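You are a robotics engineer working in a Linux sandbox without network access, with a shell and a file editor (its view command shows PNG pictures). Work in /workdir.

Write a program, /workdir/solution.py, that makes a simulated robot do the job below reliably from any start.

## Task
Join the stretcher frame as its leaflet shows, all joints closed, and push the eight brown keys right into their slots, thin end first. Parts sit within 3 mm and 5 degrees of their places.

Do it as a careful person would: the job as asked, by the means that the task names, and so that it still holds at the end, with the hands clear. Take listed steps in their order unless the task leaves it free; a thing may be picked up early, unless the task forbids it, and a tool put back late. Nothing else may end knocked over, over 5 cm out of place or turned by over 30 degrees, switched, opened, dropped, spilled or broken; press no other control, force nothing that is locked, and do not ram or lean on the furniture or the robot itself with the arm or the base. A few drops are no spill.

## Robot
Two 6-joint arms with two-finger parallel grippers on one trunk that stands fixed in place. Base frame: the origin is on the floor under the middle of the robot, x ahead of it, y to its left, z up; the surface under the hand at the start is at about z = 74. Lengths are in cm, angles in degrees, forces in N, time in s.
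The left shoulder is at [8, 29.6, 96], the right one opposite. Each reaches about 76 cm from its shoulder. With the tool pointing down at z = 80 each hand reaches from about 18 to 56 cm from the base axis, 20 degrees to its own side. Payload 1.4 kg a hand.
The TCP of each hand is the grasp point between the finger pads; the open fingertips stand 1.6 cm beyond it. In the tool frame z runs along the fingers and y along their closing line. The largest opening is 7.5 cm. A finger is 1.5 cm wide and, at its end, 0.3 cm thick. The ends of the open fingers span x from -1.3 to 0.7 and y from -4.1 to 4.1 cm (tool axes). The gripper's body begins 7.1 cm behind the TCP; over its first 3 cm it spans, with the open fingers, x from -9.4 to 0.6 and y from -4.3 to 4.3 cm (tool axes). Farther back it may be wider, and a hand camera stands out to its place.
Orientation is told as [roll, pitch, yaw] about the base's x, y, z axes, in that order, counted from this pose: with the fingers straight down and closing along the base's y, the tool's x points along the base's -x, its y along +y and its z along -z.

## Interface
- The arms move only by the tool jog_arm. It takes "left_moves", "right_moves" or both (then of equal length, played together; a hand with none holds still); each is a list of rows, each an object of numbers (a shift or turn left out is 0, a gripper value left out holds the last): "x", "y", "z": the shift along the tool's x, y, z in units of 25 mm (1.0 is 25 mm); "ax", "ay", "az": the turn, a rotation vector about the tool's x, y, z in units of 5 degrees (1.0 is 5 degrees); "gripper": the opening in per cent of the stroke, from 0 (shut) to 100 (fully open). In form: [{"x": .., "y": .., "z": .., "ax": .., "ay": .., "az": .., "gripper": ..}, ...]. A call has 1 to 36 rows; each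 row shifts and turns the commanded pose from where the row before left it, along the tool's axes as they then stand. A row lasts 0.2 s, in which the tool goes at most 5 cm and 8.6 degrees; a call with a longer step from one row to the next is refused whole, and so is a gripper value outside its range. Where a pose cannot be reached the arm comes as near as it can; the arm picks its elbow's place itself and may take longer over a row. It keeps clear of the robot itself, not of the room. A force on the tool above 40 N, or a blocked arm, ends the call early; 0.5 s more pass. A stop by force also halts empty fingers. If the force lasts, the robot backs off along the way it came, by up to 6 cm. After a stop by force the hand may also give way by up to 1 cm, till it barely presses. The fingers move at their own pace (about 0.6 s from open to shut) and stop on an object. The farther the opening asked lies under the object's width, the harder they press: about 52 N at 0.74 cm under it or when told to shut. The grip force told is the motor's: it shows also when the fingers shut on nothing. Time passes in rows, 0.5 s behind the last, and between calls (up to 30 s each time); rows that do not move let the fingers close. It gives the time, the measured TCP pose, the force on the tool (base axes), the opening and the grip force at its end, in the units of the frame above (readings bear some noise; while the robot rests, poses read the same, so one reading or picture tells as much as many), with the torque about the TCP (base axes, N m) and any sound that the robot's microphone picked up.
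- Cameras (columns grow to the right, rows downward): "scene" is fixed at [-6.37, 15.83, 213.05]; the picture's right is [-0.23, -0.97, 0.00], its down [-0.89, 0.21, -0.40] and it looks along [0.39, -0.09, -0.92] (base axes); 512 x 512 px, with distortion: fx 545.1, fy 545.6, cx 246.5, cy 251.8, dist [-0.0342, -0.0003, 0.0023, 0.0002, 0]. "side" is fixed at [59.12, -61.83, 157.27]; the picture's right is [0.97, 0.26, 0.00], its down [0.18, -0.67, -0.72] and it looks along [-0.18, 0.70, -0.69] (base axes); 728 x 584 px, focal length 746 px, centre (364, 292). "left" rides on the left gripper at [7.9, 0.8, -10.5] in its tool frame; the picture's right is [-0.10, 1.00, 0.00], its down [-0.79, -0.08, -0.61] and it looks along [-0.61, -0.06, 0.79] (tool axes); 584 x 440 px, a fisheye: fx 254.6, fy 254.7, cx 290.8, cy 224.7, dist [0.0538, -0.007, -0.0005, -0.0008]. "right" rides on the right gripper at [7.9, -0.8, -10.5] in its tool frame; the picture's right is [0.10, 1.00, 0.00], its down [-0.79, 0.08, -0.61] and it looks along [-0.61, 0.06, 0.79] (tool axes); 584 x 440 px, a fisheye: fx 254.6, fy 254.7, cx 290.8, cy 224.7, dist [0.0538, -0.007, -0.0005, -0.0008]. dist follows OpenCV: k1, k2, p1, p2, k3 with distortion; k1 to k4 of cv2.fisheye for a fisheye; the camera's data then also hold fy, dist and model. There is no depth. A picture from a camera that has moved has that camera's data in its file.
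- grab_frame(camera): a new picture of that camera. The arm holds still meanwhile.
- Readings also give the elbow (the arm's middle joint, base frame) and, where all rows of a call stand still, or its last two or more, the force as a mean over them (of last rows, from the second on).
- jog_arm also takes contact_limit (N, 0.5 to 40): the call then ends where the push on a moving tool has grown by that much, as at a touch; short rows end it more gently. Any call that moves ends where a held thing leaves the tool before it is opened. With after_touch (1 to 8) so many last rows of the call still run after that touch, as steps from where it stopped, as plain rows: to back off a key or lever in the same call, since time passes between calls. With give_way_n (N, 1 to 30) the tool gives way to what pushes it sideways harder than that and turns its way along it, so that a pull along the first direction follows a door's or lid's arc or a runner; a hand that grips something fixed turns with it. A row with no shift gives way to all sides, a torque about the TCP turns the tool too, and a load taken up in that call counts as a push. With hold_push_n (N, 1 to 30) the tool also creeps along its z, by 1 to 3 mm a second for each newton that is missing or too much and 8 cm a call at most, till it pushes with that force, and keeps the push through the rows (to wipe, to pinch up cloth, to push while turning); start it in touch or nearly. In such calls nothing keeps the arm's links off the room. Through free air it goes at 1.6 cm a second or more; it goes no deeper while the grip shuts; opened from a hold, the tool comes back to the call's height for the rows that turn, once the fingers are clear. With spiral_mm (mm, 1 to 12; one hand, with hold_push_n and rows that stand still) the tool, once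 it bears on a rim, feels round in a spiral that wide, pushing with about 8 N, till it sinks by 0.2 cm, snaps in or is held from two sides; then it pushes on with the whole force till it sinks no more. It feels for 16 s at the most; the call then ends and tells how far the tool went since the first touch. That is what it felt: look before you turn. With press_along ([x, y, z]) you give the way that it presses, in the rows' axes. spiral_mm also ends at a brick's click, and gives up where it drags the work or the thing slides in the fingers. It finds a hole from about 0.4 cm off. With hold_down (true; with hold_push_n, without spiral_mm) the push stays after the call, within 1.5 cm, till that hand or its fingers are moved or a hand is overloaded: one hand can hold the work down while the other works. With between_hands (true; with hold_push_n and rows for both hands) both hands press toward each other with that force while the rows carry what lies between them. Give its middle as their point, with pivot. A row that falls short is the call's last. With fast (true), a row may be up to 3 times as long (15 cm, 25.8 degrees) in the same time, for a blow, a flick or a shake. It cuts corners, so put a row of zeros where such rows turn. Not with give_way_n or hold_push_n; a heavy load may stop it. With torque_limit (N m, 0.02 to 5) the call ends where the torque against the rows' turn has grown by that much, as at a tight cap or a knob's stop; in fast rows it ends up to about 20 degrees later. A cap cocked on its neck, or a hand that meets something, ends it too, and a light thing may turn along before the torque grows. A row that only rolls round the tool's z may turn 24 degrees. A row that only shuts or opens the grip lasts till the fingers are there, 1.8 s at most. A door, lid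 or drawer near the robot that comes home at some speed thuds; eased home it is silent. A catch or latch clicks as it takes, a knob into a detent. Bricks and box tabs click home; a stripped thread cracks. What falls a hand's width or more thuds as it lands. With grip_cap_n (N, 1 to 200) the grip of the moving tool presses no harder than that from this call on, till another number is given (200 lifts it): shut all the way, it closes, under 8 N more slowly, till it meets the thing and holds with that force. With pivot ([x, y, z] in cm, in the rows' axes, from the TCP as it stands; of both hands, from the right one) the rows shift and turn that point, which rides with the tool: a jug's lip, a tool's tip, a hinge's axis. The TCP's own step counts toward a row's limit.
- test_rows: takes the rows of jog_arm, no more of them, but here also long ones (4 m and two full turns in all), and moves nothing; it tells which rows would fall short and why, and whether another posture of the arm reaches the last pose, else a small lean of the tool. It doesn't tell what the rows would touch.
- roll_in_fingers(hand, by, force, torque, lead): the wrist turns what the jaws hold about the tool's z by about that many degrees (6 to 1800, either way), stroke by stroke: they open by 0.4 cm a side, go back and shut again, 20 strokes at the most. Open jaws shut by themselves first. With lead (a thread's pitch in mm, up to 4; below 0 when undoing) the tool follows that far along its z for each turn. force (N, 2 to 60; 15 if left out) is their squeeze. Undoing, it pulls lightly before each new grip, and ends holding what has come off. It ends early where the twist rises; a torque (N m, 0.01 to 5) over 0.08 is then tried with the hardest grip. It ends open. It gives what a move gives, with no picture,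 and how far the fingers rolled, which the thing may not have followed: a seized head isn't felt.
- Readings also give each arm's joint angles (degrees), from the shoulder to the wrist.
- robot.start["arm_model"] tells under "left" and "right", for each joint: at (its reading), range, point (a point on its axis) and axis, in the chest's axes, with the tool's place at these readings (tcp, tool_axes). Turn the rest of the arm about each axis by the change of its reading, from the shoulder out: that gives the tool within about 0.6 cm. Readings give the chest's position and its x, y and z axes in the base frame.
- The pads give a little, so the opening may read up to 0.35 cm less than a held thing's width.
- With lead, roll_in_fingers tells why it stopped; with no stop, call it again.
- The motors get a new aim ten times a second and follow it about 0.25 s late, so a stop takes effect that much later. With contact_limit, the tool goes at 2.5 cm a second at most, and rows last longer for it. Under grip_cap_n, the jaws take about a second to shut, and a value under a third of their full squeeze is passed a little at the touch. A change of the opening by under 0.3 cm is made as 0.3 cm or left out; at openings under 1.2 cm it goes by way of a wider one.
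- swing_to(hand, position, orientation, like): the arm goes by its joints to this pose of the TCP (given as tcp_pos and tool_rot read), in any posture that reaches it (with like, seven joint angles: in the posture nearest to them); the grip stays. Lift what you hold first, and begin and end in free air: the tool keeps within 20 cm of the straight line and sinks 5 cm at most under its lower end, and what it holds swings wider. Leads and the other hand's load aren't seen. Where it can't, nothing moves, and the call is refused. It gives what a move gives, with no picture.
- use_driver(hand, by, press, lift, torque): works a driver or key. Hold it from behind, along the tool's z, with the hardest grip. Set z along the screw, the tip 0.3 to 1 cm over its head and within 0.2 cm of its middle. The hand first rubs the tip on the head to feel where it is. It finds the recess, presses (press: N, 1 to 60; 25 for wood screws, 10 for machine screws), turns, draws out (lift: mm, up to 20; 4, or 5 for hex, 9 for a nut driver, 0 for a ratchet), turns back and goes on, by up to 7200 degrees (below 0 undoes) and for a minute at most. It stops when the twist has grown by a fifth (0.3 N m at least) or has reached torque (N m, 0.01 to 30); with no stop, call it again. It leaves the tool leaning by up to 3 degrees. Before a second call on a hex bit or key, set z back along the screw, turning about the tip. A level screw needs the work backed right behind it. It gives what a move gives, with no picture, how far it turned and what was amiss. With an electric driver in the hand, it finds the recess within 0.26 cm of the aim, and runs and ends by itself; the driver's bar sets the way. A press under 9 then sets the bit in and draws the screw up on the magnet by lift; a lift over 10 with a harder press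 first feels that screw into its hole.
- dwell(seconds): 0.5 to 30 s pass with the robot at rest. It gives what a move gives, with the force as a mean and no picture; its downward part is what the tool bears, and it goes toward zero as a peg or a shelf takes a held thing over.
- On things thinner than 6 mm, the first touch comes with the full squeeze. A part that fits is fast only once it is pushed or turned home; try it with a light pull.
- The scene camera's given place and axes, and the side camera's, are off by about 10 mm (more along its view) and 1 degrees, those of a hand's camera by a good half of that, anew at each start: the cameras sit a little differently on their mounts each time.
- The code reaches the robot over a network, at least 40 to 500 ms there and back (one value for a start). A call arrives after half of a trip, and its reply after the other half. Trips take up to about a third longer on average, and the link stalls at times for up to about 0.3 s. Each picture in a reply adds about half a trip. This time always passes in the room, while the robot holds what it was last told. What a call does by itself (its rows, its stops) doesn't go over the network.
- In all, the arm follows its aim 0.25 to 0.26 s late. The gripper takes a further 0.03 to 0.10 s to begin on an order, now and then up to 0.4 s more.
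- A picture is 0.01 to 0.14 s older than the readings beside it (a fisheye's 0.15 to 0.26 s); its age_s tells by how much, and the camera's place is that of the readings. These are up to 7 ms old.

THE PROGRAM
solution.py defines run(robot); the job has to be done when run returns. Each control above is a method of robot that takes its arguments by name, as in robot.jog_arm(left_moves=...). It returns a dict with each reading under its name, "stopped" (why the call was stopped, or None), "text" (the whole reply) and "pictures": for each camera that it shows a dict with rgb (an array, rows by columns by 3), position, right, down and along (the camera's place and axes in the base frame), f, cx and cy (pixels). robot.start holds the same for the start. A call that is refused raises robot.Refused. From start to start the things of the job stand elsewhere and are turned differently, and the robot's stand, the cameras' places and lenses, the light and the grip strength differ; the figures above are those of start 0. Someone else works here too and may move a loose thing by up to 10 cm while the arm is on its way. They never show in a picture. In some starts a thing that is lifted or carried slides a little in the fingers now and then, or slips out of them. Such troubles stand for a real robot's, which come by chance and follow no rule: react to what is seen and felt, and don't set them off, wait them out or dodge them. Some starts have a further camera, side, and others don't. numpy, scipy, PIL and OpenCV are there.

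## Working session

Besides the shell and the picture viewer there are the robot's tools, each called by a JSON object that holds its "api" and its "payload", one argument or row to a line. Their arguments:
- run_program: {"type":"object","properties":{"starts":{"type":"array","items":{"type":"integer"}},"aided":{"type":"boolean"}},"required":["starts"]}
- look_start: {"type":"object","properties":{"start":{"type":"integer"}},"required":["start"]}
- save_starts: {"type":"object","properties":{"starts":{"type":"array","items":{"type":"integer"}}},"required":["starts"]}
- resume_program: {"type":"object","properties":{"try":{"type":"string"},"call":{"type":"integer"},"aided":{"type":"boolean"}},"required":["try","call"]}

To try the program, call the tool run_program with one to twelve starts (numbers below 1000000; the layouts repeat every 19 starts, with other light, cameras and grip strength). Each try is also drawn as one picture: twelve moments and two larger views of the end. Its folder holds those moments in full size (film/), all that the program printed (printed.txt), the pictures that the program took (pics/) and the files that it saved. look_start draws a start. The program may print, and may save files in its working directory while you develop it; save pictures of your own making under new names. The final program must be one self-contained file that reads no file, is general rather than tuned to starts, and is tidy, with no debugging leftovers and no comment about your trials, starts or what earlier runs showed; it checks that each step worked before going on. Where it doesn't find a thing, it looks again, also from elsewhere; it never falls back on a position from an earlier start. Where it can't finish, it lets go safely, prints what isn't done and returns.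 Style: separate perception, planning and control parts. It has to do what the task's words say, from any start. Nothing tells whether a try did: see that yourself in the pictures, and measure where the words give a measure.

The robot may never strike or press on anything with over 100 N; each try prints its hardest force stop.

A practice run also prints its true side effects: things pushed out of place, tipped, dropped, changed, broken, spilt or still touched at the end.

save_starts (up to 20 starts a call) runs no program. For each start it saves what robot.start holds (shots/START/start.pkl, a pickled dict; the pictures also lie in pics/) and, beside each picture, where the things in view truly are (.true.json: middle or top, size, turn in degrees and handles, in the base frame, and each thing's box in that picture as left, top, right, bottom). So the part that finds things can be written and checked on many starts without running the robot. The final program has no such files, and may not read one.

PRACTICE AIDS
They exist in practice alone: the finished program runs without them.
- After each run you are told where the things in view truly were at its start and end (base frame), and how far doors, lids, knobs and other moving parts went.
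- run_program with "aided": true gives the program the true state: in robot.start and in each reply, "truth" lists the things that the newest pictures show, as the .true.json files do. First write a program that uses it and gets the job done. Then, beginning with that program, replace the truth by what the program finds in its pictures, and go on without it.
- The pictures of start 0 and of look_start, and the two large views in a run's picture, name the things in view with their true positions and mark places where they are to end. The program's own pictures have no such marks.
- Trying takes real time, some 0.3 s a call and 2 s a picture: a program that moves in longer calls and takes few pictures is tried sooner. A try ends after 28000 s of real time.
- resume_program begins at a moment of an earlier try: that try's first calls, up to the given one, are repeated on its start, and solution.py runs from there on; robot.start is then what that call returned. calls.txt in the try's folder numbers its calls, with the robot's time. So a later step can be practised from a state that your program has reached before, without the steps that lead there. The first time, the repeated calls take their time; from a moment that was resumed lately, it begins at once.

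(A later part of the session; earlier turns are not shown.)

```bash
cd /workdir && wc -l src/* && cat src/75_skills.py
```

```text
   142 src/10_geometry.py
    61 src/15_kinematics.py
   144 src/20_shapes.py
   290 src/30_edges.py
   141 src/35_search.py
   374 src/40_world.py
   217 src/45_eyes.py
   203 src/50_holds.py
   158 src/55_space.py
   287 src/60_plan.py
   114 src/65_frame.py
   130 src/70_arm.py
   546 src/75_skills.py
   291 src/80_job.py
  3098 total
# ======================================================================================
# Control: looking, taking, laying down, sliding and keying
# ======================================================================================

PARKED = {"left": pose((18, 52, 97), TOOL_DOWN), "right": pose((18, -52, 97), TOOL_DOWN)}
KEY_GRIP, LIGHT_GRIP, SQUEEZE = 12.0, 3.0, 25.0
TOUCH = 18.0            # a rise in force that friction alone doesn't give
LOWEST_TIP = TABLE_Z + 0.15
HOVER, PRELOAD = 0.3, 0.35      # how high a bar is lined up, and how far under the bench it is then told to be


def backed_off(tool, height):
    """The tool drawn back along its fingers till their tips are at this height."""
    lowest = hand_at(tool, 4.0)[:, 2].min()
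    return tool @ pose((0, 0, -max(height - lowest, 0) / max(-tool[2, 2], 0.5)))


def top_of(thing):
    return thing.pose[2, 3] + thing.shape.half[2]


class Skills:
    """The single acts of the job. Each checks its outcome and raises a Setback if that is wrong."""

    def __init__(self, robot, planner):
        self.planner, self.eyes, self.world = planner, planner.eyes, planner.world
        self.arms = {name: Arm(robot, self.world, name) for name in HANDS}
        self.aimed = []     # the hand and the pose that it was last sent to

    def park(self, *names):
        """Takes hands to the robot's sides, out of the way and out of the fixed camera's view."""
        for arm in map(self.arms.get, names):
            if norm(arm.tool[:3, 3] - PARKED[arm.name][:3, 3]) < 6:
                continue
            if self.eyes.terrain is None:
                arm.move(PARKED[arm.name])
            else:
                arm.move(*self.planner.space().travel(arm.model, PARKED[arm.name], arm.opening))

    def reach(self, name, tool, opening):
        """Brings an empty hand to a pose."""
        self.park(*(other for other in HANDS if other != name))
        arm = self.arms[name]
        self.aimed = [(arm.model, tool)]
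        arm.move(*self.planner.space().travel(arm.model, tool, opening), opening=opening)
        return arm

    def survey(self):
        self.park(*HANDS)
        self.eyes.survey()

    def view(self, points, normal=UP, names=HANDS, height=86.0):
        """Looks at points of a face with a hand's camera."""
        name, tool = self.planner.viewpoint(points, normal, names, height)
        self.reach(name, tool, FULL_OPENING)
        return self.eyes.look(name)

    def hover(self, name, opening, thing, over, tolerance):
        """Brings a hand to the pose that over() gives for the thing, and corrects it by what the camera shows."""
        planned = thing.pose
        arm = self.reach(name, shifted(over(), 1.5 * UP), opening)
        for again in (False, True, True):
            self.eyes.look(name)
            moved = difference(thing.pose, planned)
            if thing.lost or norm(moved[:3]) > 1.2 or norm(moved[3:]) > 10:
                raise Setback("the part has moved")
            off = norm(difference(over(), arm.tool)[:2])
            arm.steer(over(), shift=0.1, turn=0.5)
            if off < (2 if again else 1) * tolerance:
                break
        return arm

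    @staticmethod
    def descend(arm, tool, tolerance):
        for _ in range(2):
            arm.steer(tool, speed=0.8, shift=tolerance, turn=0.6, contact_limit=TOUCH)
            miss = difference(tool, arm.tool)[:3]
            if norm(miss) < 0.4:
                break
            if arm.lead[:3] @ unit(miss) > 0.8:
                raise Setback("the fingers are blocked")

    def take(self, thing, name, hold):
        """Closes a hand on a part."""
        is_key = thing.shape is KEY
        height = top_of(thing) + 0.6
        if thing in self.planner.joined and is_key:
            height = BAR_TOP + 0.3
        arm = self.hover(name, hold.opening, thing, lambda: backed_off(thing.pose @ hold.tool, height),
                         0.0 if is_key else 0.3)
        tool = thing.pose @ hold.tool
        self.descend(arm, shifted(tool, max(LOWEST_TIP - hand_at(tool, hold.opening)[:, 2].min(), 0) * UP),
                     0.07 if is_key else 0.15)
        arm.grip(0, KEY_GRIP if is_key else FULL_FORCE)
        self.world.attach(thing, arm.model)
        self.world.seat(thing, (0.05, 0.05, 0.04, 1, 1, 3) if is_key else (0.04, 0.05, 0.08, 1, 0.5, 0.5))
        if not is_key:
            self.feel_side(arm)
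        self.check_grip(arm)
        return arm

    @staticmethod
    def feel_side(arm):
        """A bar is higher than wide, so the opening tells whether it lies on its side."""
        bar = arm.load
        for shape in (bar.shape.kind, ROLLED[bar.shape.kind]):
            if -0.13 < arm.opening - 2 * shape.core[1] < 0.06:
                bar.tumbled = False
                if shape is not bar.shape:
                    bar.shape = shape
                    raise Setback("the bar lies on another face")

    @staticmethod
    def grips(arm):
        return -0.5 < arm.opening - 2 * arm.load.shape.core[1] < 0.6

    def check_grip(self, arm):
        if not self.grips(arm):
            raise Setback("the part is not between the fingers")

    def look_at_load(self, arm, doubt=0.08):
        """Sees how the part lies in the fingers; it may have slid."""
        self.check_grip(arm)
        thing = arm.load
        self.world.loosen([thing], doubt * np.array([1, 0.25, 1, 5, 20, 5]), arm.tool)
        if thing not in self.eyes.look(arm.name).seen and thing.shape is not KEY:
            self.set_down(arm, shifted(arm.tool, self.drop_of(thing) * UP), 0.8)
            raise Setback("the part has slid in the fingers")

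    def drop_of(self, thing):
        """How far a part in the hand must rise to rest on what is under it."""
        return min(self.planner.space(thing).rise(apply(thing.pose, footprint(thing.shape)), 0.0), 0.0)

    @staticmethod
    def rise_of(arm):
        """How far a key in the hand must rise to clear the bars; a bar stays low."""
        return max(BAR_TOP + 1 - arm.load.pose[2, 3], 0) if arm.load.shape is KEY else 0.0

    def lift(self, arm):
        tool = shifted(arm.tool, (1.5 if arm.load.shape is KEY else 0.9) * UP)
        arm.move(in_reach(arm.model, tool), speed=0.8)
        self.look_at_load(arm)

    def carry(self, arm, path):
        self.aimed = [(arm.model, path[-1])]
        arm.move(*path, speed=2.5, turn=6.0)
        self.look_at_load(arm)

    def lay(self, arm, where):
        """Lowers the part in the hand to a pose on the bench and lets go."""
        thing = arm.load
        tool = where @ inverse(thing.grip)
        tool = shifted(tool, max(LOWEST_TIP - hand_at(tool, arm.opening)[:, 2].min(), 0.04) * UP)
        arm.steer(shifted(tool, max(thing.pose[2, 3] - where[2, 3], 0.5) * UP), shift=0.1, turn=0.4, tries=2)
        self.set_down(arm, tool, 0.15)

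    def set_down(self, arm, tool, doubt):
        """Lowers the hand to a pose, or till the part in it stands, and lets go."""
        thing = arm.load
        try:
            arm.steer(tool, speed=0.8, shift=0.12, turn=0.6, tries=2, contact_limit=TOUCH)
        except Setback:
            doubt = 0.8
        self.let_go(arm)
        self.world.loosen([thing], doubt * np.array([1, 1, 1.5, 13, 13, 20 if thing.shape is KEY else 5]))
        self.world.rest([thing], rest_height(thing.shape))
        self.withdraw(arm, top_of(thing))

    def let_go(self, arm, gap=1.3):
        arm.grip(arm.opening + gap)
        self.world.detach(arm.load)

    def withdraw(self, arm, top):
        """Draws the fingers back from a part, and sees how it lies."""
        arm.move(backed_off(arm.tool, top + 1.5), speed=1.5)
        self.eyes.look(arm.name)

    def pull(self, bar, plan):
        """Lays the shut fingers over a bar's far edge and draws it nearer."""
        arm = self.hover(plan.name, 0.0, bar, lambda: shifted(bar.pose @ plan.hold.tool, 1.3 * UP), 0.2)
        way = -np.sign(plan.hold.skew) * bar.pose[:3, 1]
        arm.nudge(-1.3 * UP, 0.5)
        self.world.put(bar, plan.result, (1, 1, 0.003, 0.02, 0.02, 6))
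        bar.tumbled = True
        arm.nudge(0.5 * way - 1.3 * UP, 0.4)
        arm.nudge(plan.length * way, 0.6)
        arm.nudge(5 * UP)
        self.eyes.look(arm.name)

    def drag(self, key, grasp, step):
        """Sets the shut fingertips on a key and drags it over the bench."""
        arm = self.hover(grasp.name, 0.0, key, lambda: backed_off(key.pose @ grasp.hold.tool, BAR_TOP + 0.3), 0.0)
        self.descend(arm, key.pose @ grasp.hold.tool, 0.1)
        arm.press_to(arm.model.reading[2, 3], PRELOAD)
        self.world.put(key, shifted(key.pose, step), (0.7, 0.7, 0.003, 0.02, 0.02, 12))
        arm.shove(step)
        arm.relax()
        self.withdraw(arm, BAR_TOP)

    def rake(self, frame, grasp, way):
        """Sweeps the shut fingertips low over the bench; the next sweep will go another way."""
        start, *_, end = way @ grasp.hold.tool
        arm = self.reach(grasp.name, backed_off(start, BAR_TOP + 1.5), 0.0)
        self.planner.shunned.append((arm.model, start))
        self.descend(arm, start, 0.15)
        arm.nudge((end - start)[:3, 3], 0.5)
        if frame:
            self.jolt(frame)
        self.withdraw(arm, BAR_TOP)

    def tip_over(self, arm, where, side):
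        """Tips the bar in the hand, which lies on its side, over its edge and lets it fall upright."""
        bar = arm.load
        shape, to_tool = bar.shape, inverse(bar.grip)
        tools = [where @ tipped(shape, side, angle) @ to_tool for angle in np.linspace(0, TIPPING, 6)]
        arm.move(*shifted(tools, LOW_LIFT * UP), speed=1.5, turn=5.0)
        with contextlib.suppress(Setback):
            arm.steer(tools[-1], speed=0.5, shift=0.12, turn=1.0, contact_limit=TOUCH)
        self.let_go(arm, 0.5)
        bar.shape, bar.tumbled, bar.facing = shape.kind, True, min(bar.facing, 1.0)
        self.world.put(bar, level(where @ tipped(shape, side, 90), BAR_Z), (1, 1, 0.003, 0.02, 0.02, 4))
        arm.move(arm.tool @ pose((0, 0, -4)), speed=0.6)
        arm.move(in_reach(arm.model, shifted(arm.tool, 5 * UP)), speed=1.5)
        self.eyes.look(arm.name)

    def jolt(self, frame):
        """Something has touched the frame: it may have moved as a whole, and each bar by itself."""
        bars = [bar for bar in frame.bars() if not bar.holder]
        self.world.loosen(bars, (0.15, 0.15, 0, 0, 0, 0.4))
        for bar in bars:
            self.world.loosen([bar], (0.1, 0.1, 0, 0, 0, 0.4))

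    def slide(self, frame, bar, grasp):
        """Slides a bar that lies before its joints home along the bench."""
        arm = self.take(bar, grasp.name, grasp.hold)
        floor = arm.model.reading[2, 3]
        self.eyes.look(arm.name)
        if frame.entered(bar):
            arm.press_to(floor, PRELOAD)
            self.ease(arm, frame)
        else:
            self.thread(arm, frame, floor)
        for gap in (0.5, 0.0, 0.0):
            before = frame.misfit(bar).gap
            if before > gap + 0.25:
                self.glide(arm, frame, gap)
                if frame.misfit(bar).gap > max(before - 0.15, 0.7):
                    break
        arm.relax()
        if bar is frame.closing:
            self.square_up(arm, frame)
        else:
            self.straighten(arm, frame)
        self.leave_bar(arm)

    def thread(self, arm, frame, floor):
        """Gets the tenons into the mortises; where one misses, it draws the bar in the hand back and tries anew."""
        bar = arm.load
        for _ in range(2 if bar is frame.closing else 4):
            self.line_up(arm, frame, floor)
            self.ease(arm, frame)
            self.glide(arm, frame, ENTERED - 0.6)
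            if not frame.entered(bar) and frame.misfit(bar).gap < ENTERED:
                self.glide(arm, frame, 0.7)
            if frame.entered(bar):
                return
            slack = max(arm.opening - 2 * bar.shape.core[1], 0)
            arm.relax()
            arm.shove((max(TENON_LENGTH + 0.2 - frame.misfit(bar).gap, 0.2) + slack) * frame.stamped.pose[:3, 1])
            arm.relax()
            arm.grip(0)
            self.world.seat(bar, (0.04, 0.02, 0.08, 0.3, 0.5, 0.3))
            self.jolt(frame)
            self.world.loosen(frame.pieces, (0.1, 0.3, 0, 0, 0, 1), frame.stamped.pose)
            self.look_at_load(arm)
        raise Setback("a tenon does not go in")

    def press(self, frame, bar, grasp, farther):
        """Presses the joined frame shut by one of its long bars, and pushes it so much farther."""
        arm = self.take(bar, grasp.name, grasp.hold)
        self.square_up(arm, frame, farther)
        self.leave_bar(arm)

    def square_up(self, arm, frame, farther=0.0):
        """Pushes the long bar in the hand against the rest, and shifts it along itself till the frame is square."""
        bar = arm.load
        others = [other for other in frame.bars() if other is not bar]
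        arm.grip(0, LIGHT_GRIP)
        self.world.seat(bar, (0.04, 0.02, 0.08, 0.3, 0.5, 0.3))
        self.settle(arm)
        push = max(frame.widest_gap(), 0) + 0.1 + farther
        for _ in range(5 + int(farther)):
            arm.shove(bar.pose[:3, :3] @ (frame.racking(), min(push, 1.0), 0), bar.pose[:3, 1])
            self.settle(arm)
            self.world.shift(others, max(-frame.misfit(frame.closing).gap, 0) * bar.pose[:3, 1])
            frame.link_pieces()
            self.world.loosen(others, (0.15, 0.2, 0, 0, 0, 0.6), bar.pose)
            for piece in frame.pieces:
                self.world.loosen([piece], (0.05, 0.1, 0, 0, 0, 1.0), piece.pose)
            self.jolt(frame)
            self.eyes.look(arm.name)
            push = max(push - 1.0, 0.05)
            if any(other.lost for other in others):
                raise Setback("the frame has moved")
            if abs(frame.racking()) < 0.08 and push < 0.1:
                break
        arm.relax()

    def leave_bar(self, arm):
        bar = arm.load
        self.let_go(arm)
        self.world.loosen([bar], (0.05, 0.05, 0.1, 1, 1, 0.3))
        self.world.rest([bar], BAR_Z)
        self.withdraw(arm, BAR_TOP)

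    def line_up(self, arm, frame, floor):
        """Sets the bar in the hand down right before its joints. floor is the height read while it lies on the bench."""
        bar, bias = arm.load, 0.0
        for _ in range(3):
            for _ in range(3):
                where = shifted(frame.mouth(bar), HOVER * UP - bias * frame.stamped.pose[:3, 0])
                arm.steer(where @ inverse(bar.grip), speed=0.6, turn=0.4)
                self.look_at_load(arm, 0.02)
                if abs(frame.off_line(bar) + bias) < 0.08:
                    break
            aimed = frame.off_line(bar)
            arm.press_to(floor, PRELOAD / (2 if bar is frame.closing else 1))
            self.settle(arm)
            if abs(frame.off_line(bar)) < 0.12:
                break
            bias = np.clip(frame.off_line(bar) - aimed, -0.2, 0.2)
            arm.nudge((PRELOAD + HOVER) * UP)

    def ease(self, arm, frame):
        """Loosens the grip, so that the bar lies flat on the bench whatever the wrist does.

        A piece is then kept pressed down lightly; the closing bar is left free, to be pushed by one finger.
        """
        bar = arm.load
        if bar is frame.closing:
            self.let_go(arm, 0.4)
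            self.world.rest([bar], BAR_Z)
            way, slack = -frame.stamped.pose[:3, 1], arm.opening / 2 - bar.shape.half[1]
            arm.nudge((slack + 0.1) * way + HOVER * UP, 0.2)
            self.world.shift([bar], max((arm.tool - bar.pose)[:3, 3] @ way - slack, 0) * way)
            self.world.attach(bar, arm.model)
            self.world.loosen([bar], (0.02, 0.05, 0, 0, 0, 0.3), arm.tool)
        else:
            arm.grip(0, LIGHT_GRIP)
            self.settle(arm)

    def settle(self, arm):
        self.world.loosen([arm.load], (0.015, 0.02, 0.1, 1, 2, 0.3), arm.tool)
        self.world.rest([arm.load], BAR_Z)

    def step_to(self, arm, where):
        """The level step of the tool that takes the bar in it to a pose."""
        return difference(where @ inverse(level(arm.load.pose, BAR_Z)) @ arm.tool, arm.tool)

    def glide(self, arm, frame, gap):
        """Moves the bar in the hand over the bench till it is this far from home, and sees where it has got to."""
        bar, stamped = arm.load, frame.stamped
        way, across = -unit(stamped.pose[:3, 1] * (1, 1, 0)), unit(stamped.pose[:3, 0] * (1, 1, 0))
        for _ in range(10):
            step, misfit = self.step_to(arm, frame.place_of(bar, gap)), frame.misfit(bar)
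            ahead = misfit.gap - gap
            if ahead < 0.06:
                break
            stride = 0.25 if misfit.gap > TENON_LENGTH - 0.1 else 0.6
            guided = bar is frame.closing and misfit.gap < TENON_LENGTH - 0.7
            aside = 0 if guided else -0.5 * np.clip(frame.off_line(bar), -0.3, 0.3) * min(ahead / 0.25, 1)
            turn = 0 if bar is frame.closing else 0.4 * step[5]
            arm.nudge(np.r_[min(ahead + 0.05, stride) * way + aside * across, 0, 0, turn], 0.25)
            self.settle(arm)
        pushed = [other for other in frame.bars() if other is not bar] if bar is frame.closing else [stamped]
        beyond = max(-frame.misfit(bar).gap, 0)
        frame.keep_solid()
        self.world.shift(pushed, beyond * way)
        self.world.loosen(pushed, (0.05, 0.3, 0, 0, 0, 0.8), stamped.pose)
        self.jolt(frame)
        self.eyes.look(arm.name)
        frame.keep_solid()
        if stamped.lost:
            raise Setback("the frame has moved")

    def straighten(self, arm, frame):
        """Swings a piece that is home about its joint till it stands square."""
        piece = arm.load
        for _ in range(3):
            near, far = frame.tenons(piece)
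            if abs(far) < 0.07:
                break
            joint = frame.place_of(piece, 0)[:3, 3] - (SHORT_HALF + 1) * frame.stamped.pose[:3, 1]
            swing = pose(joint) @ flat(0, 0, 0, np.degrees(far / (2 * SHORT_HALF + 3.2))) @ pose(-joint)
            arm.nudge(self.step_to(arm, swing @ level(piece.pose, BAR_Z)), 0.3)
            self.settle(arm)

    def aim(self, arm, slot, offset):
        """Brings the tip of the key in the hand to just before its slot; gives the step that is still to be made.

        The joints stick, so the height that counts is the mean of those after a swing up and a swing down.
        """
        key = arm.load

        def miss():
            return apply(slot.key_at(-0.3), (KEY_HALF, *offset)) - apply(key.pose, (KEY_HALF, 0, 0))

        step = miss()
        for _ in range(3):
            arm.wiggle(step, 0.25, 2)
            first = miss()[2]
            arm.wiggle(np.zeros(3), -0.25, 1)
            self.eyes.look(arm.name)
            step = np.r_[miss()[:2], (first + miss()[2]) / 2]
            if norm(step) < 0.2:
                break
        return step

    def advance(self, arm, frame, slot, step, swing, strokes):
        """Works the key in the hand along its slot; gives how deep it is then."""
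        key = arm.load
        arm.wiggle(step, swing, strokes)
        self.jolt(frame)
        self.world.loosen([slot.bar], (0, 0.2, 0, 0, 0, 0.6), slot.bar.pose)
        self.world.loosen([key], (0.05, 0.02, 0.05, 0.5, 2, 0.5), arm.tool)
        self.eyes.look(arm.name)
        self.check_grip(arm)
        return slot.tip_of(key)[0]

    def enter(self, arm, frame, slot):
        """Puts the key in the hand part way into its slot, and leaves it there."""
        key = arm.load
        if slot.tip_of(key)[0] < 0:
            ready = slot.key_at(KEY_READY, True)
            arm.steer(shifted(ready, (key.pose[2, 3] - ready[2, 3]) * UP) @ inverse(key.grip), shift=0.15, turn=1, tries=2)
            self.descend(arm, ready @ inverse(key.grip), 0.15)
        arm.grip(0, LIGHT_GRIP)
        self.look_at_load(arm)
        for aside, above in ((0, 0.05), (-0.1, -0.2), (0.1, 0.3), (-0.2, 0.05)):
            if norm(apply(inverse(key.grip), FINGERTIPS) - KEY_PINCH) > 0.55 or slot.tilt_of(key) > 4.5:
                raise Setback("the key has shifted in the fingers")
            if slot.tip_of(key)[0] <= KEY_CAUGHT:
                self.seek(arm, frame, slot, (aside * (slot.corner or 1) - 0.04 * slot.corner, above))
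            self.follow_slot(arm, frame, slot)
            if slot.holds(key):
                self.leave_key(arm, slot)
                return self.withdraw(arm, BAR_TOP)
            self.draw_out(arm, slot)
            if frame.openness() > 1.2:
                break
        raise Setback("a key does not go in")

    def seek(self, arm, frame, slot, offset):
        """Feels for a slot's mouth with the tip of the key in the hand."""
        arm.nudge(self.aim(arm, slot, offset), 0.2)
        self.advance(arm, frame, slot, slot.key_at(0)[:3, 0], 0.32, 6)

    def follow_slot(self, arm, frame, slot):
        """Works a key that has found its slot on, for as long as it gains; a light grip lets it follow the slot."""
        key, gain = arm.load, np.inf
        depth, _, above = slot.tip_of(key)
        while KEY_CAUGHT < depth < KEY_ENTRY - 0.3 and gain > 0.25:
            lower = above - 0.07 - np.clip(above - 0.07, -0.15, 0.15)
            step = (KEY_ENTRY + 0.15 - depth) * slot.key_at(0, True)[:3, 0] - lower * UP
            gain = self.advance(arm, frame, slot, step, 0.18, 5) - depth
            depth, _, above = slot.tip_of(key)

    def draw_out(self, arm, slot):
        """Works the key in the hand back, till its tip is clear of the slot."""
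        for _ in range(3):
            if slot.meets(arm.load):
                depth = slot.tip_of(arm.load)[0]
                arm.relax()
                arm.wiggle(-(depth + 1.1) * slot.key_at(0, True)[:3, 0], 0.15 * (depth > KEY_CAUGHT), 3)
                self.look_at_load(arm)

    def leave_key(self, arm, slot):
        """Lets go of a key that sticks in its slot."""
        key = arm.load
        arm.relax()
        self.let_go(arm, 0.6)
        where = inverse(slot.bar.pose) @ key.pose
        self.world.tie(key, slot.bar, slot.bar.pose @ level(where, 0), (0.1, 0.1, 0.05, 1, 2, 2))

    def squeeze(self, frame, slot, key, grasp):
        """Closes the jaws across a key and its bar, which pushes the key home; tells whether they met the key."""
        spare = (KEY_HOME - slot.tip_of(key)[0]) / 2

        def tool(back):
            return slot.key_at(KEY_HOME) @ pose((-back, 0, 0)) @ grasp.hold.tool

        arm = self.hover(grasp.name, FULL_OPENING, slot.bar, lambda: backed_off(tool(spare), BAR_TOP + 0.5), 0.15)
        self.descend(arm, tool(spare), 0.1)
        arm.steer(tool(0), speed=0.4, tries=1)
        arm.grip(0, 2 * LIGHT_GRIP)
        span = arm.grip(0, SQUEEZE)
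        arm.grip(span + 1.0)
        self.jolt(frame)
        met = span > KEY_SPAN - 0.5
        if met:
            depth = min(KEY_HOME + KEY_SPAN - span * abs(grasp.hold.tool[0, 1]), KEY_HOME)
            self.world.tie(key, slot.bar, slot.key_at(depth), (0.06, 0.06, 0.03, 1, 1, 2))
        else:
            self.world.unsettle(key)
        self.withdraw(arm, BAR_TOP)
        return met

    def recover(self, frame):
        """After a setback: puts down whatever a hand still holds, and raises the hands."""
        for arm in self.arms.values():
            thing = arm.load
            if thing and not self.grips(arm):
                self.world.lose(thing)
                arm.grip(max(arm.opening, 2 * thing.shape.half[1]) + 0.8)
            elif thing:
                self.put_down(arm, frame)
            if hand_at(arm.tool, arm.opening)[:, 2].min() < BAR_TOP + 1:
                if frame:
                    self.jolt(frame)
                try:
                    self.withdraw(arm, BAR_TOP)
                except Setback:
                    arm.move(in_reach(arm.model, shifted(arm.tool, 5 * UP)), speed=1.5)

    def put_down(self, arm, frame):
        thing = arm.load
        for slot in frame.slots if frame and thing.shape is KEY else ():
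            if slot.holds(thing):
                return self.leave_key(arm, slot)
            self.draw_out(arm, slot)
        if thing.pose[2, 3] > rest_height(thing.shape) + 0.35:
            try:
                arm.move(in_reach(arm.model, shifted(arm.tool, (0.5 + self.rise_of(arm)) * UP)), speed=1.5)
                where, path, _ = Route(self.planner, thing).destination(arm.name, False)
                self.carry(arm, path)
                return self.lay(arm, where)
            except Setback:
                if not arm.load or not self.grips(arm):
                    raise
                return self.set_down(arm, shifted(arm.tool, self.drop_of(thing) * UP), 0.3)
        arm.relax()
        self.let_go(arm, 0.8)
        self.world.loosen([thing], (0.3, 0.3, 0.3, 3, 3, 3))
        self.world.rest([thing], rest_height(thing.shape))
```

```bash
cd /workdir && cat src/80_job.py
```

```text
# ======================================================================================
# The job
# ======================================================================================

MOST_STEPS = 160
SURE_FACING = 1.5
SEARCH_AREAS = lattice((38, 58), (-25, -5, 15, 35, 50), [TABLE_Z])


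class Job:
    """Does, step by step, the first thing on the leaflet that is not yet seen to be done."""

    def __init__(self, robot):
        self.eyes = Eyes(robot)
        self.world, self.planner = self.eyes.world, Planner(self.eyes)
        self.skills = Skills(robot, self.planner)
        self.tries = Counter()
        self.tip_sides = {}         # to which side each bar that has rolled over is to be tipped
        self.frame = None           # known once the stamped bar lies at the site
        self.checked = False        # nothing was touched since the last look over the whole frame
        self.keying = False         # the frame was seen to be closed, so the keys are next

    def may_try(self, limit, *what):
        self.tries[what] += 1
        return self.tries[what] <= limit

    def run(self):
        try:
            for _ in range(MOST_STEPS):
                try:
                    self.skills.recover(self.frame)
                    steps = (self.find_parts, self.get_acquainted, self.right_bars, self.join, self.key_up, self.close_up)
                    if not any(step() for step in steps):
                        break
                except Setback as setback:
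                    self.note(setback)
        except GiveUp as reason:
            print("Stopped:", reason)
        self.finish()

    def note(self, setback):
        self.planner.shunned += self.skills.aimed
        if not self.may_try(40, "setback"):
            raise GiveUp(setback)

    def find_parts(self):
        for thing in self.world.all:
            if thing.lost and self.may_try(24, "find", thing):
                self.look_for(thing, self.tries["find", thing])
                for other in self.world.things:
                    del self.tries["find", other]
                return True
            if thing.lost and thing.shape is not KEY:
                raise GiveUp("a part can't be found")
        return False

    def look_for(self, thing, turn):
        """Looks for a lost part: by turns where it last was, from the fixed camera, and all over the bench."""
        if turn % 4 == 2 or self.eyes.terrain is None:
            return self.skills.survey()
        last = thing.pose if thing.pose is not None else self.world.rack.pose
        if turn in (1, 3, 5, 9, 13) and last is not None:
            centre = level(last, TABLE_Z)[:3, 3]
        else:
            self.tries["area"] += 1
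            centre = SEARCH_AREAS[7 * self.tries["area"] % len(SEARCH_AREAS)]
        view = self.skills.view(centre + lattice((-8, 0, 8), (-8, 0, 8), [0]), height=88.0)
        if thing.lost and thing.shape is KEY and thing.pose is not None and turn > 1:
            self.topple(thing, self.eyes.stray(view, centre))

    def topple(self, key, stray):
        """Makes a key that leans or stands on its edge lie flat, so that it can be found and taken."""
        if stray is not None and self.may_try(6, "topple", key):
            key.pose, self.checked = stray, False
            self.tries["find", key] = 2
            self.skills.rake(self.frame, *self.planner.rake_for(stray))

    def get_acquainted(self):
        """Looks closely at the parts with both hands, which also shows the arms' errors; then chooses the site."""
        world, eyes = self.world, self.eyes
        if self.planner.site is not None:
            return False
        for name, things in (("right", world.keys), ("left", world.longs + world.pieces)):
            if self.may_try(3, "first looks", name):
                points = np.array([thing.pose[:3, 3] for thing in things if not thing.lost] or [world.rack.pose[:3, 3]])
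                self.skills.view(points, names=[name], height=92.0 - 2 * self.tries["first looks", name])
                return True
        for thing in world.longs + world.pieces:
            known = eyes.stamp_known() if thing.shape is LONG else eyes.brace_known()
            if not known and self.may_try(2, "kind", thing):
                self.skills.view(apply(thing.pose, footprint(thing.shape) * (1, 1, -1)))
                return True
            if self.see_holes(thing, "first"):
                return True
        self.skills.survey()
        self.planner.choose_site()
        return True

    def see_holes(self, bar, occasion):
        """Looks at the face in which a bar's holes are believed to be, unless they were seen."""
        if bar.shape is BRACE or bar.facing >= SURE_FACING or not self.may_try(3, "holes", bar, occasion):
            return False
        holes = bar.shape.holes[np.abs(bar.shape.holes[:, 0]) < CORNER_AT - 1]
        self.skills.view(apply(bar.pose, holes), bar.pose[:3, 1], height=84.0)
        return True

    def right_bars(self):
        """Tips a bar that has rolled onto its side back, to the side from which it came."""
        for bar in self.world.longs + self.world.pieces:
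            if bar.shape is bar.shape.kind:
                self.tip_sides.pop(bar, None)
            elif not self.may_try(16, "tip", bar):
                raise GiveUp("a bar lies on its side")
            elif bar not in self.tip_sides:
                view = self.skills.view(apply(bar.pose, footprint(bar.shape) * (0.7, 1, -1)))
                self.tip_sides[bar] = 1 if holes_on_top(view, bar) else -1
                return True
            else:
                side = self.tip_sides[bar]
                way, zones = self.planner.tipping_for(bar, side)
                for blocker in self.planner.lying_in(zones, bar):
                    return self.bring(blocker, clear=zones)
                return self.bring(bar, [way], finish=functools.partial(self.skills.tip_over, side=side))
        return False

    def join(self):
        """The stamped bar, the short bars, the brace and the other long bar, in this order."""
        planner, frame = self.planner, Frame(self.world)
        stamped, closing = frame.stamped, frame.closing
        frame.keep_solid()
        off = difference(stamped.pose, planner.site)
        begun = any(map(frame.entered, frame.pieces)) and self.frame
        placed = begun or (norm(off[:2]) < (2.0 if self.frame else 0.4) and abs(off[5]) < (6 if self.frame else 1.5))
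        self.frame, planner.joined = (frame, frame.bars()) if placed else (None, [])
        planner.joined += [key for key in frame.keys if key.host]
        if not begun and closing in planner.lying_in(planner.lanes() + zones_at(LONG, planner.site)):
            return self.bring(closing, [[planner.waiting_place()]])
        if not placed:
            return self.bring(stamped, [[planner.site]])
        if not frame.entered(closing):
            if self.see_holes(stamped, "laid"):
                return True
            for piece in frame.pieces:
                if not frame.lined_up(piece, STAGING_GAP + 1.0):
                    return self.bring(piece, [[frame.place_of(piece, STAGING_GAP)]])
                if not frame.entered(piece):
                    return self.see_holes(piece, "laid") or self.slide(piece)
            if not self.checked:
                return self.look_over()
            piece = frame.astray()
            if piece and self.may_try(3, "straighten", piece, self.tries["slide", closing]):
                return self.slide(piece)
            if not frame.lined_up(closing, planner.wait - FRAME_DEPTH + 4):
                return self.bring(closing, [[planner.waiting_place()], [frame.place_of(closing, STAGING_GAP + 0.5)]])
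            return self.see_holes(closing, "laid") or self.slide(closing)
        if not self.keying:
            self.keying = not self.close_up()
            return True
        amiss = frame.openness() > 0.8 or abs(planner.drift(frame)) > 3
        return amiss and self.may_try(8, "press again") and self.press()

    def look_over(self):
        """Looks over the frame, one end after the other."""
        self.skills.jolt(self.frame)
        for side in (1, -1):
            self.skills.view(apply(self.frame.stamped.pose, lattice(side * np.array([13.2, 18.4]), (1.6, 15.2), [1])))
        self.checked = True
        return True

    def close_up(self):
        """Presses the frame shut if a joint is seen to be open."""
        if not self.checked:
            return self.look_over()
        allowed = 0.18 + 0.02 * self.tries["press", self.keying]
        return self.frame.openness() > allowed and self.may_try(5, "press", self.keying) and self.press()

    def press(self):
        self.checked = False
        bar, grasp, farther = self.planner.press_for(self.frame)
        if grasp.blockers:
            return self.bring(grasp.blockers[0], clear=zones_at(LONG, bar.pose, 1.0))
        self.skills.press(self.frame, bar, grasp, farther)
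        return True

    def slide(self, bar):
        frame = self.frame
        if not self.may_try(20, "slide", bar):
            raise GiveUp("a joint does not close")
        self.checked = False
        way = np.array([frame.place_of(bar, gap) for gap in np.linspace(0, frame.misfit(bar).gap, 4)])
        ends = [Zone(where, bar.shape.core[:2] + 0.2) for where in way]
        grasp = self.planner.hold_for([bar.pose, way[0]], holds_for(bar.shape)[0], bar)
        blockers = grasp.blockers + self.planner.lying_in(ends, bar, *frame.pieces, frame.closing)
        if blockers:
            return self.bring(blockers[0], clear=zones_at(bar.shape, way[0]) + zones_at(bar.shape, bar.pose, 1.0))
        self.skills.slide(frame, bar, grasp)
        return True

    def key_up(self):
        """The keys of the long bars, then those of the short bars."""
        frame, planner = self.frame, self.planner
        for number, (slot, depth) in enumerate(zip(frame.slots, frame.depths())):
            key = frame.key_in(slot)
            spare = [key for key in frame.keys if not key.lost and not key.host]
            if depth > KEY_HOME - 0.15 or not (key or spare) or not self.may_try(10, "slot", number):
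                continue
            self.checked = False
            if depth > KEY_HELD:
                grasp = planner.hold_for([slot.key_at(KEY_HOME)], squeezes_for(slot.corner), slot.bar, *frame.keys)
                if not self.skills.squeeze(frame, slot, key, grasp):
                    self.doubt_key(slot, key)
            elif key:
                grasp = planner.hold_for([key.pose, slot.key_at(KEY_ENTRY, True)], holds_for(KEY)[0], *frame.keys)
                self.skills.enter(self.skills.take(key, grasp.name, grasp.hold), frame, slot)
            else:
                key = min(spare, key=lambda k: norm(k.pose[:2, 3] - slot.key_at(0)[:2, 3]) + 20 * k.pose[2, 3]
                          + 30 * self.tries["take", k])
                self.bring(key, [[slot.key_at(KEY_READY, True), slot.key_at(KEY_ENTRY, True)]],
                           finish=lambda arm, _: self.skills.enter(arm, frame, slot))
            return True
        return False

    def doubt_key(self, slot, key):
        """The jaws have missed a key that was left in its slot: it is looked for there once, then elsewhere."""
        if self.may_try(1, "missed", key, slot.bar, slot.at):
            self.skills.view(key.pose[None, :3, 3], unit(UP + slot.bar.pose[:3, 1]))
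        else:
            self.world.lose(key)

    def bring(self, thing, goals=(), clear=(), finish=None):
        """One step toward getting a part to a goal or, without goals, out of the zones to keep clear.

        At the goal it is laid down, unless finish tells what to do there.
        """
        planner, skills = self.planner, self.skills
        if len(clear) > 12:
            raise GiveUp("the parts block each other")
        if len(goals) and not finish:
            zones = zones_at(thing.shape, goals[0][0])
            for blocker in planner.lying_in(zones, thing):
                return self.bring(blocker, clear=zones)
        route = Route(planner, thing, goals, clear)
        if not np.isfinite(route.onward).any():
            raise Setback("no hand reaches the place for a part")
        most_skew = max(23 - 7 * self.tries["take", thing], 8)
        plan = route.grasp(most_skew)
        if not plan and thing.shape is KEY:
            self.tries["take", thing] += 1
            if self.tries["take", thing] % 2:
                skills.view(thing.pose[None, :3, 3])
            else:
                skills.drag(thing, *planner.drag_for(thing))
            return True
        plan = plan or planner.pull_for(thing, most_skew)
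        if plan.blockers:
            around = [Zone(thing.pose, thing.shape.half[:2] + (2, 5))]
            return self.bring(plan.blockers[0], clear=[*clear, *around])
        if isinstance(plan, Pull):
            skills.pull(thing, plan)
            return True
        self.tries["take", thing] += 1
        arm = skills.take(thing, plan.name, plan.hold)
        skills.lift(arm)
        del self.tries["take", thing]
        where, path, is_goal = route.destination(plan.name, thing.shape is not KEY or not plan.hold.skew)
        skills.carry(arm, path)
        (finish if is_goal and finish else skills.lay)(arm, where)
        return True

    def finish(self):
        """Leaves the hands empty and clear, and tells what is not done."""
        for _ in range(3):
            try:
                self.skills.recover(self.frame)
                self.skills.park(*HANDS)
                break
            except Setback:
                continue
        frame = self.frame
        if not frame or not all(map(frame.entered, frame.homes)):
            print("Not done: the frame is not joined, and the keys are not in.")
            return
        missing = (frame.depths() < KEY_HOME - 0.3).sum()
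        if frame.openness() > 0.3:
            print("Not done: a joint is not closed.")
        if missing:
            print(f"Not done: {missing} of the keys are not right in.")


def run(robot):
    Job(robot).run()
```

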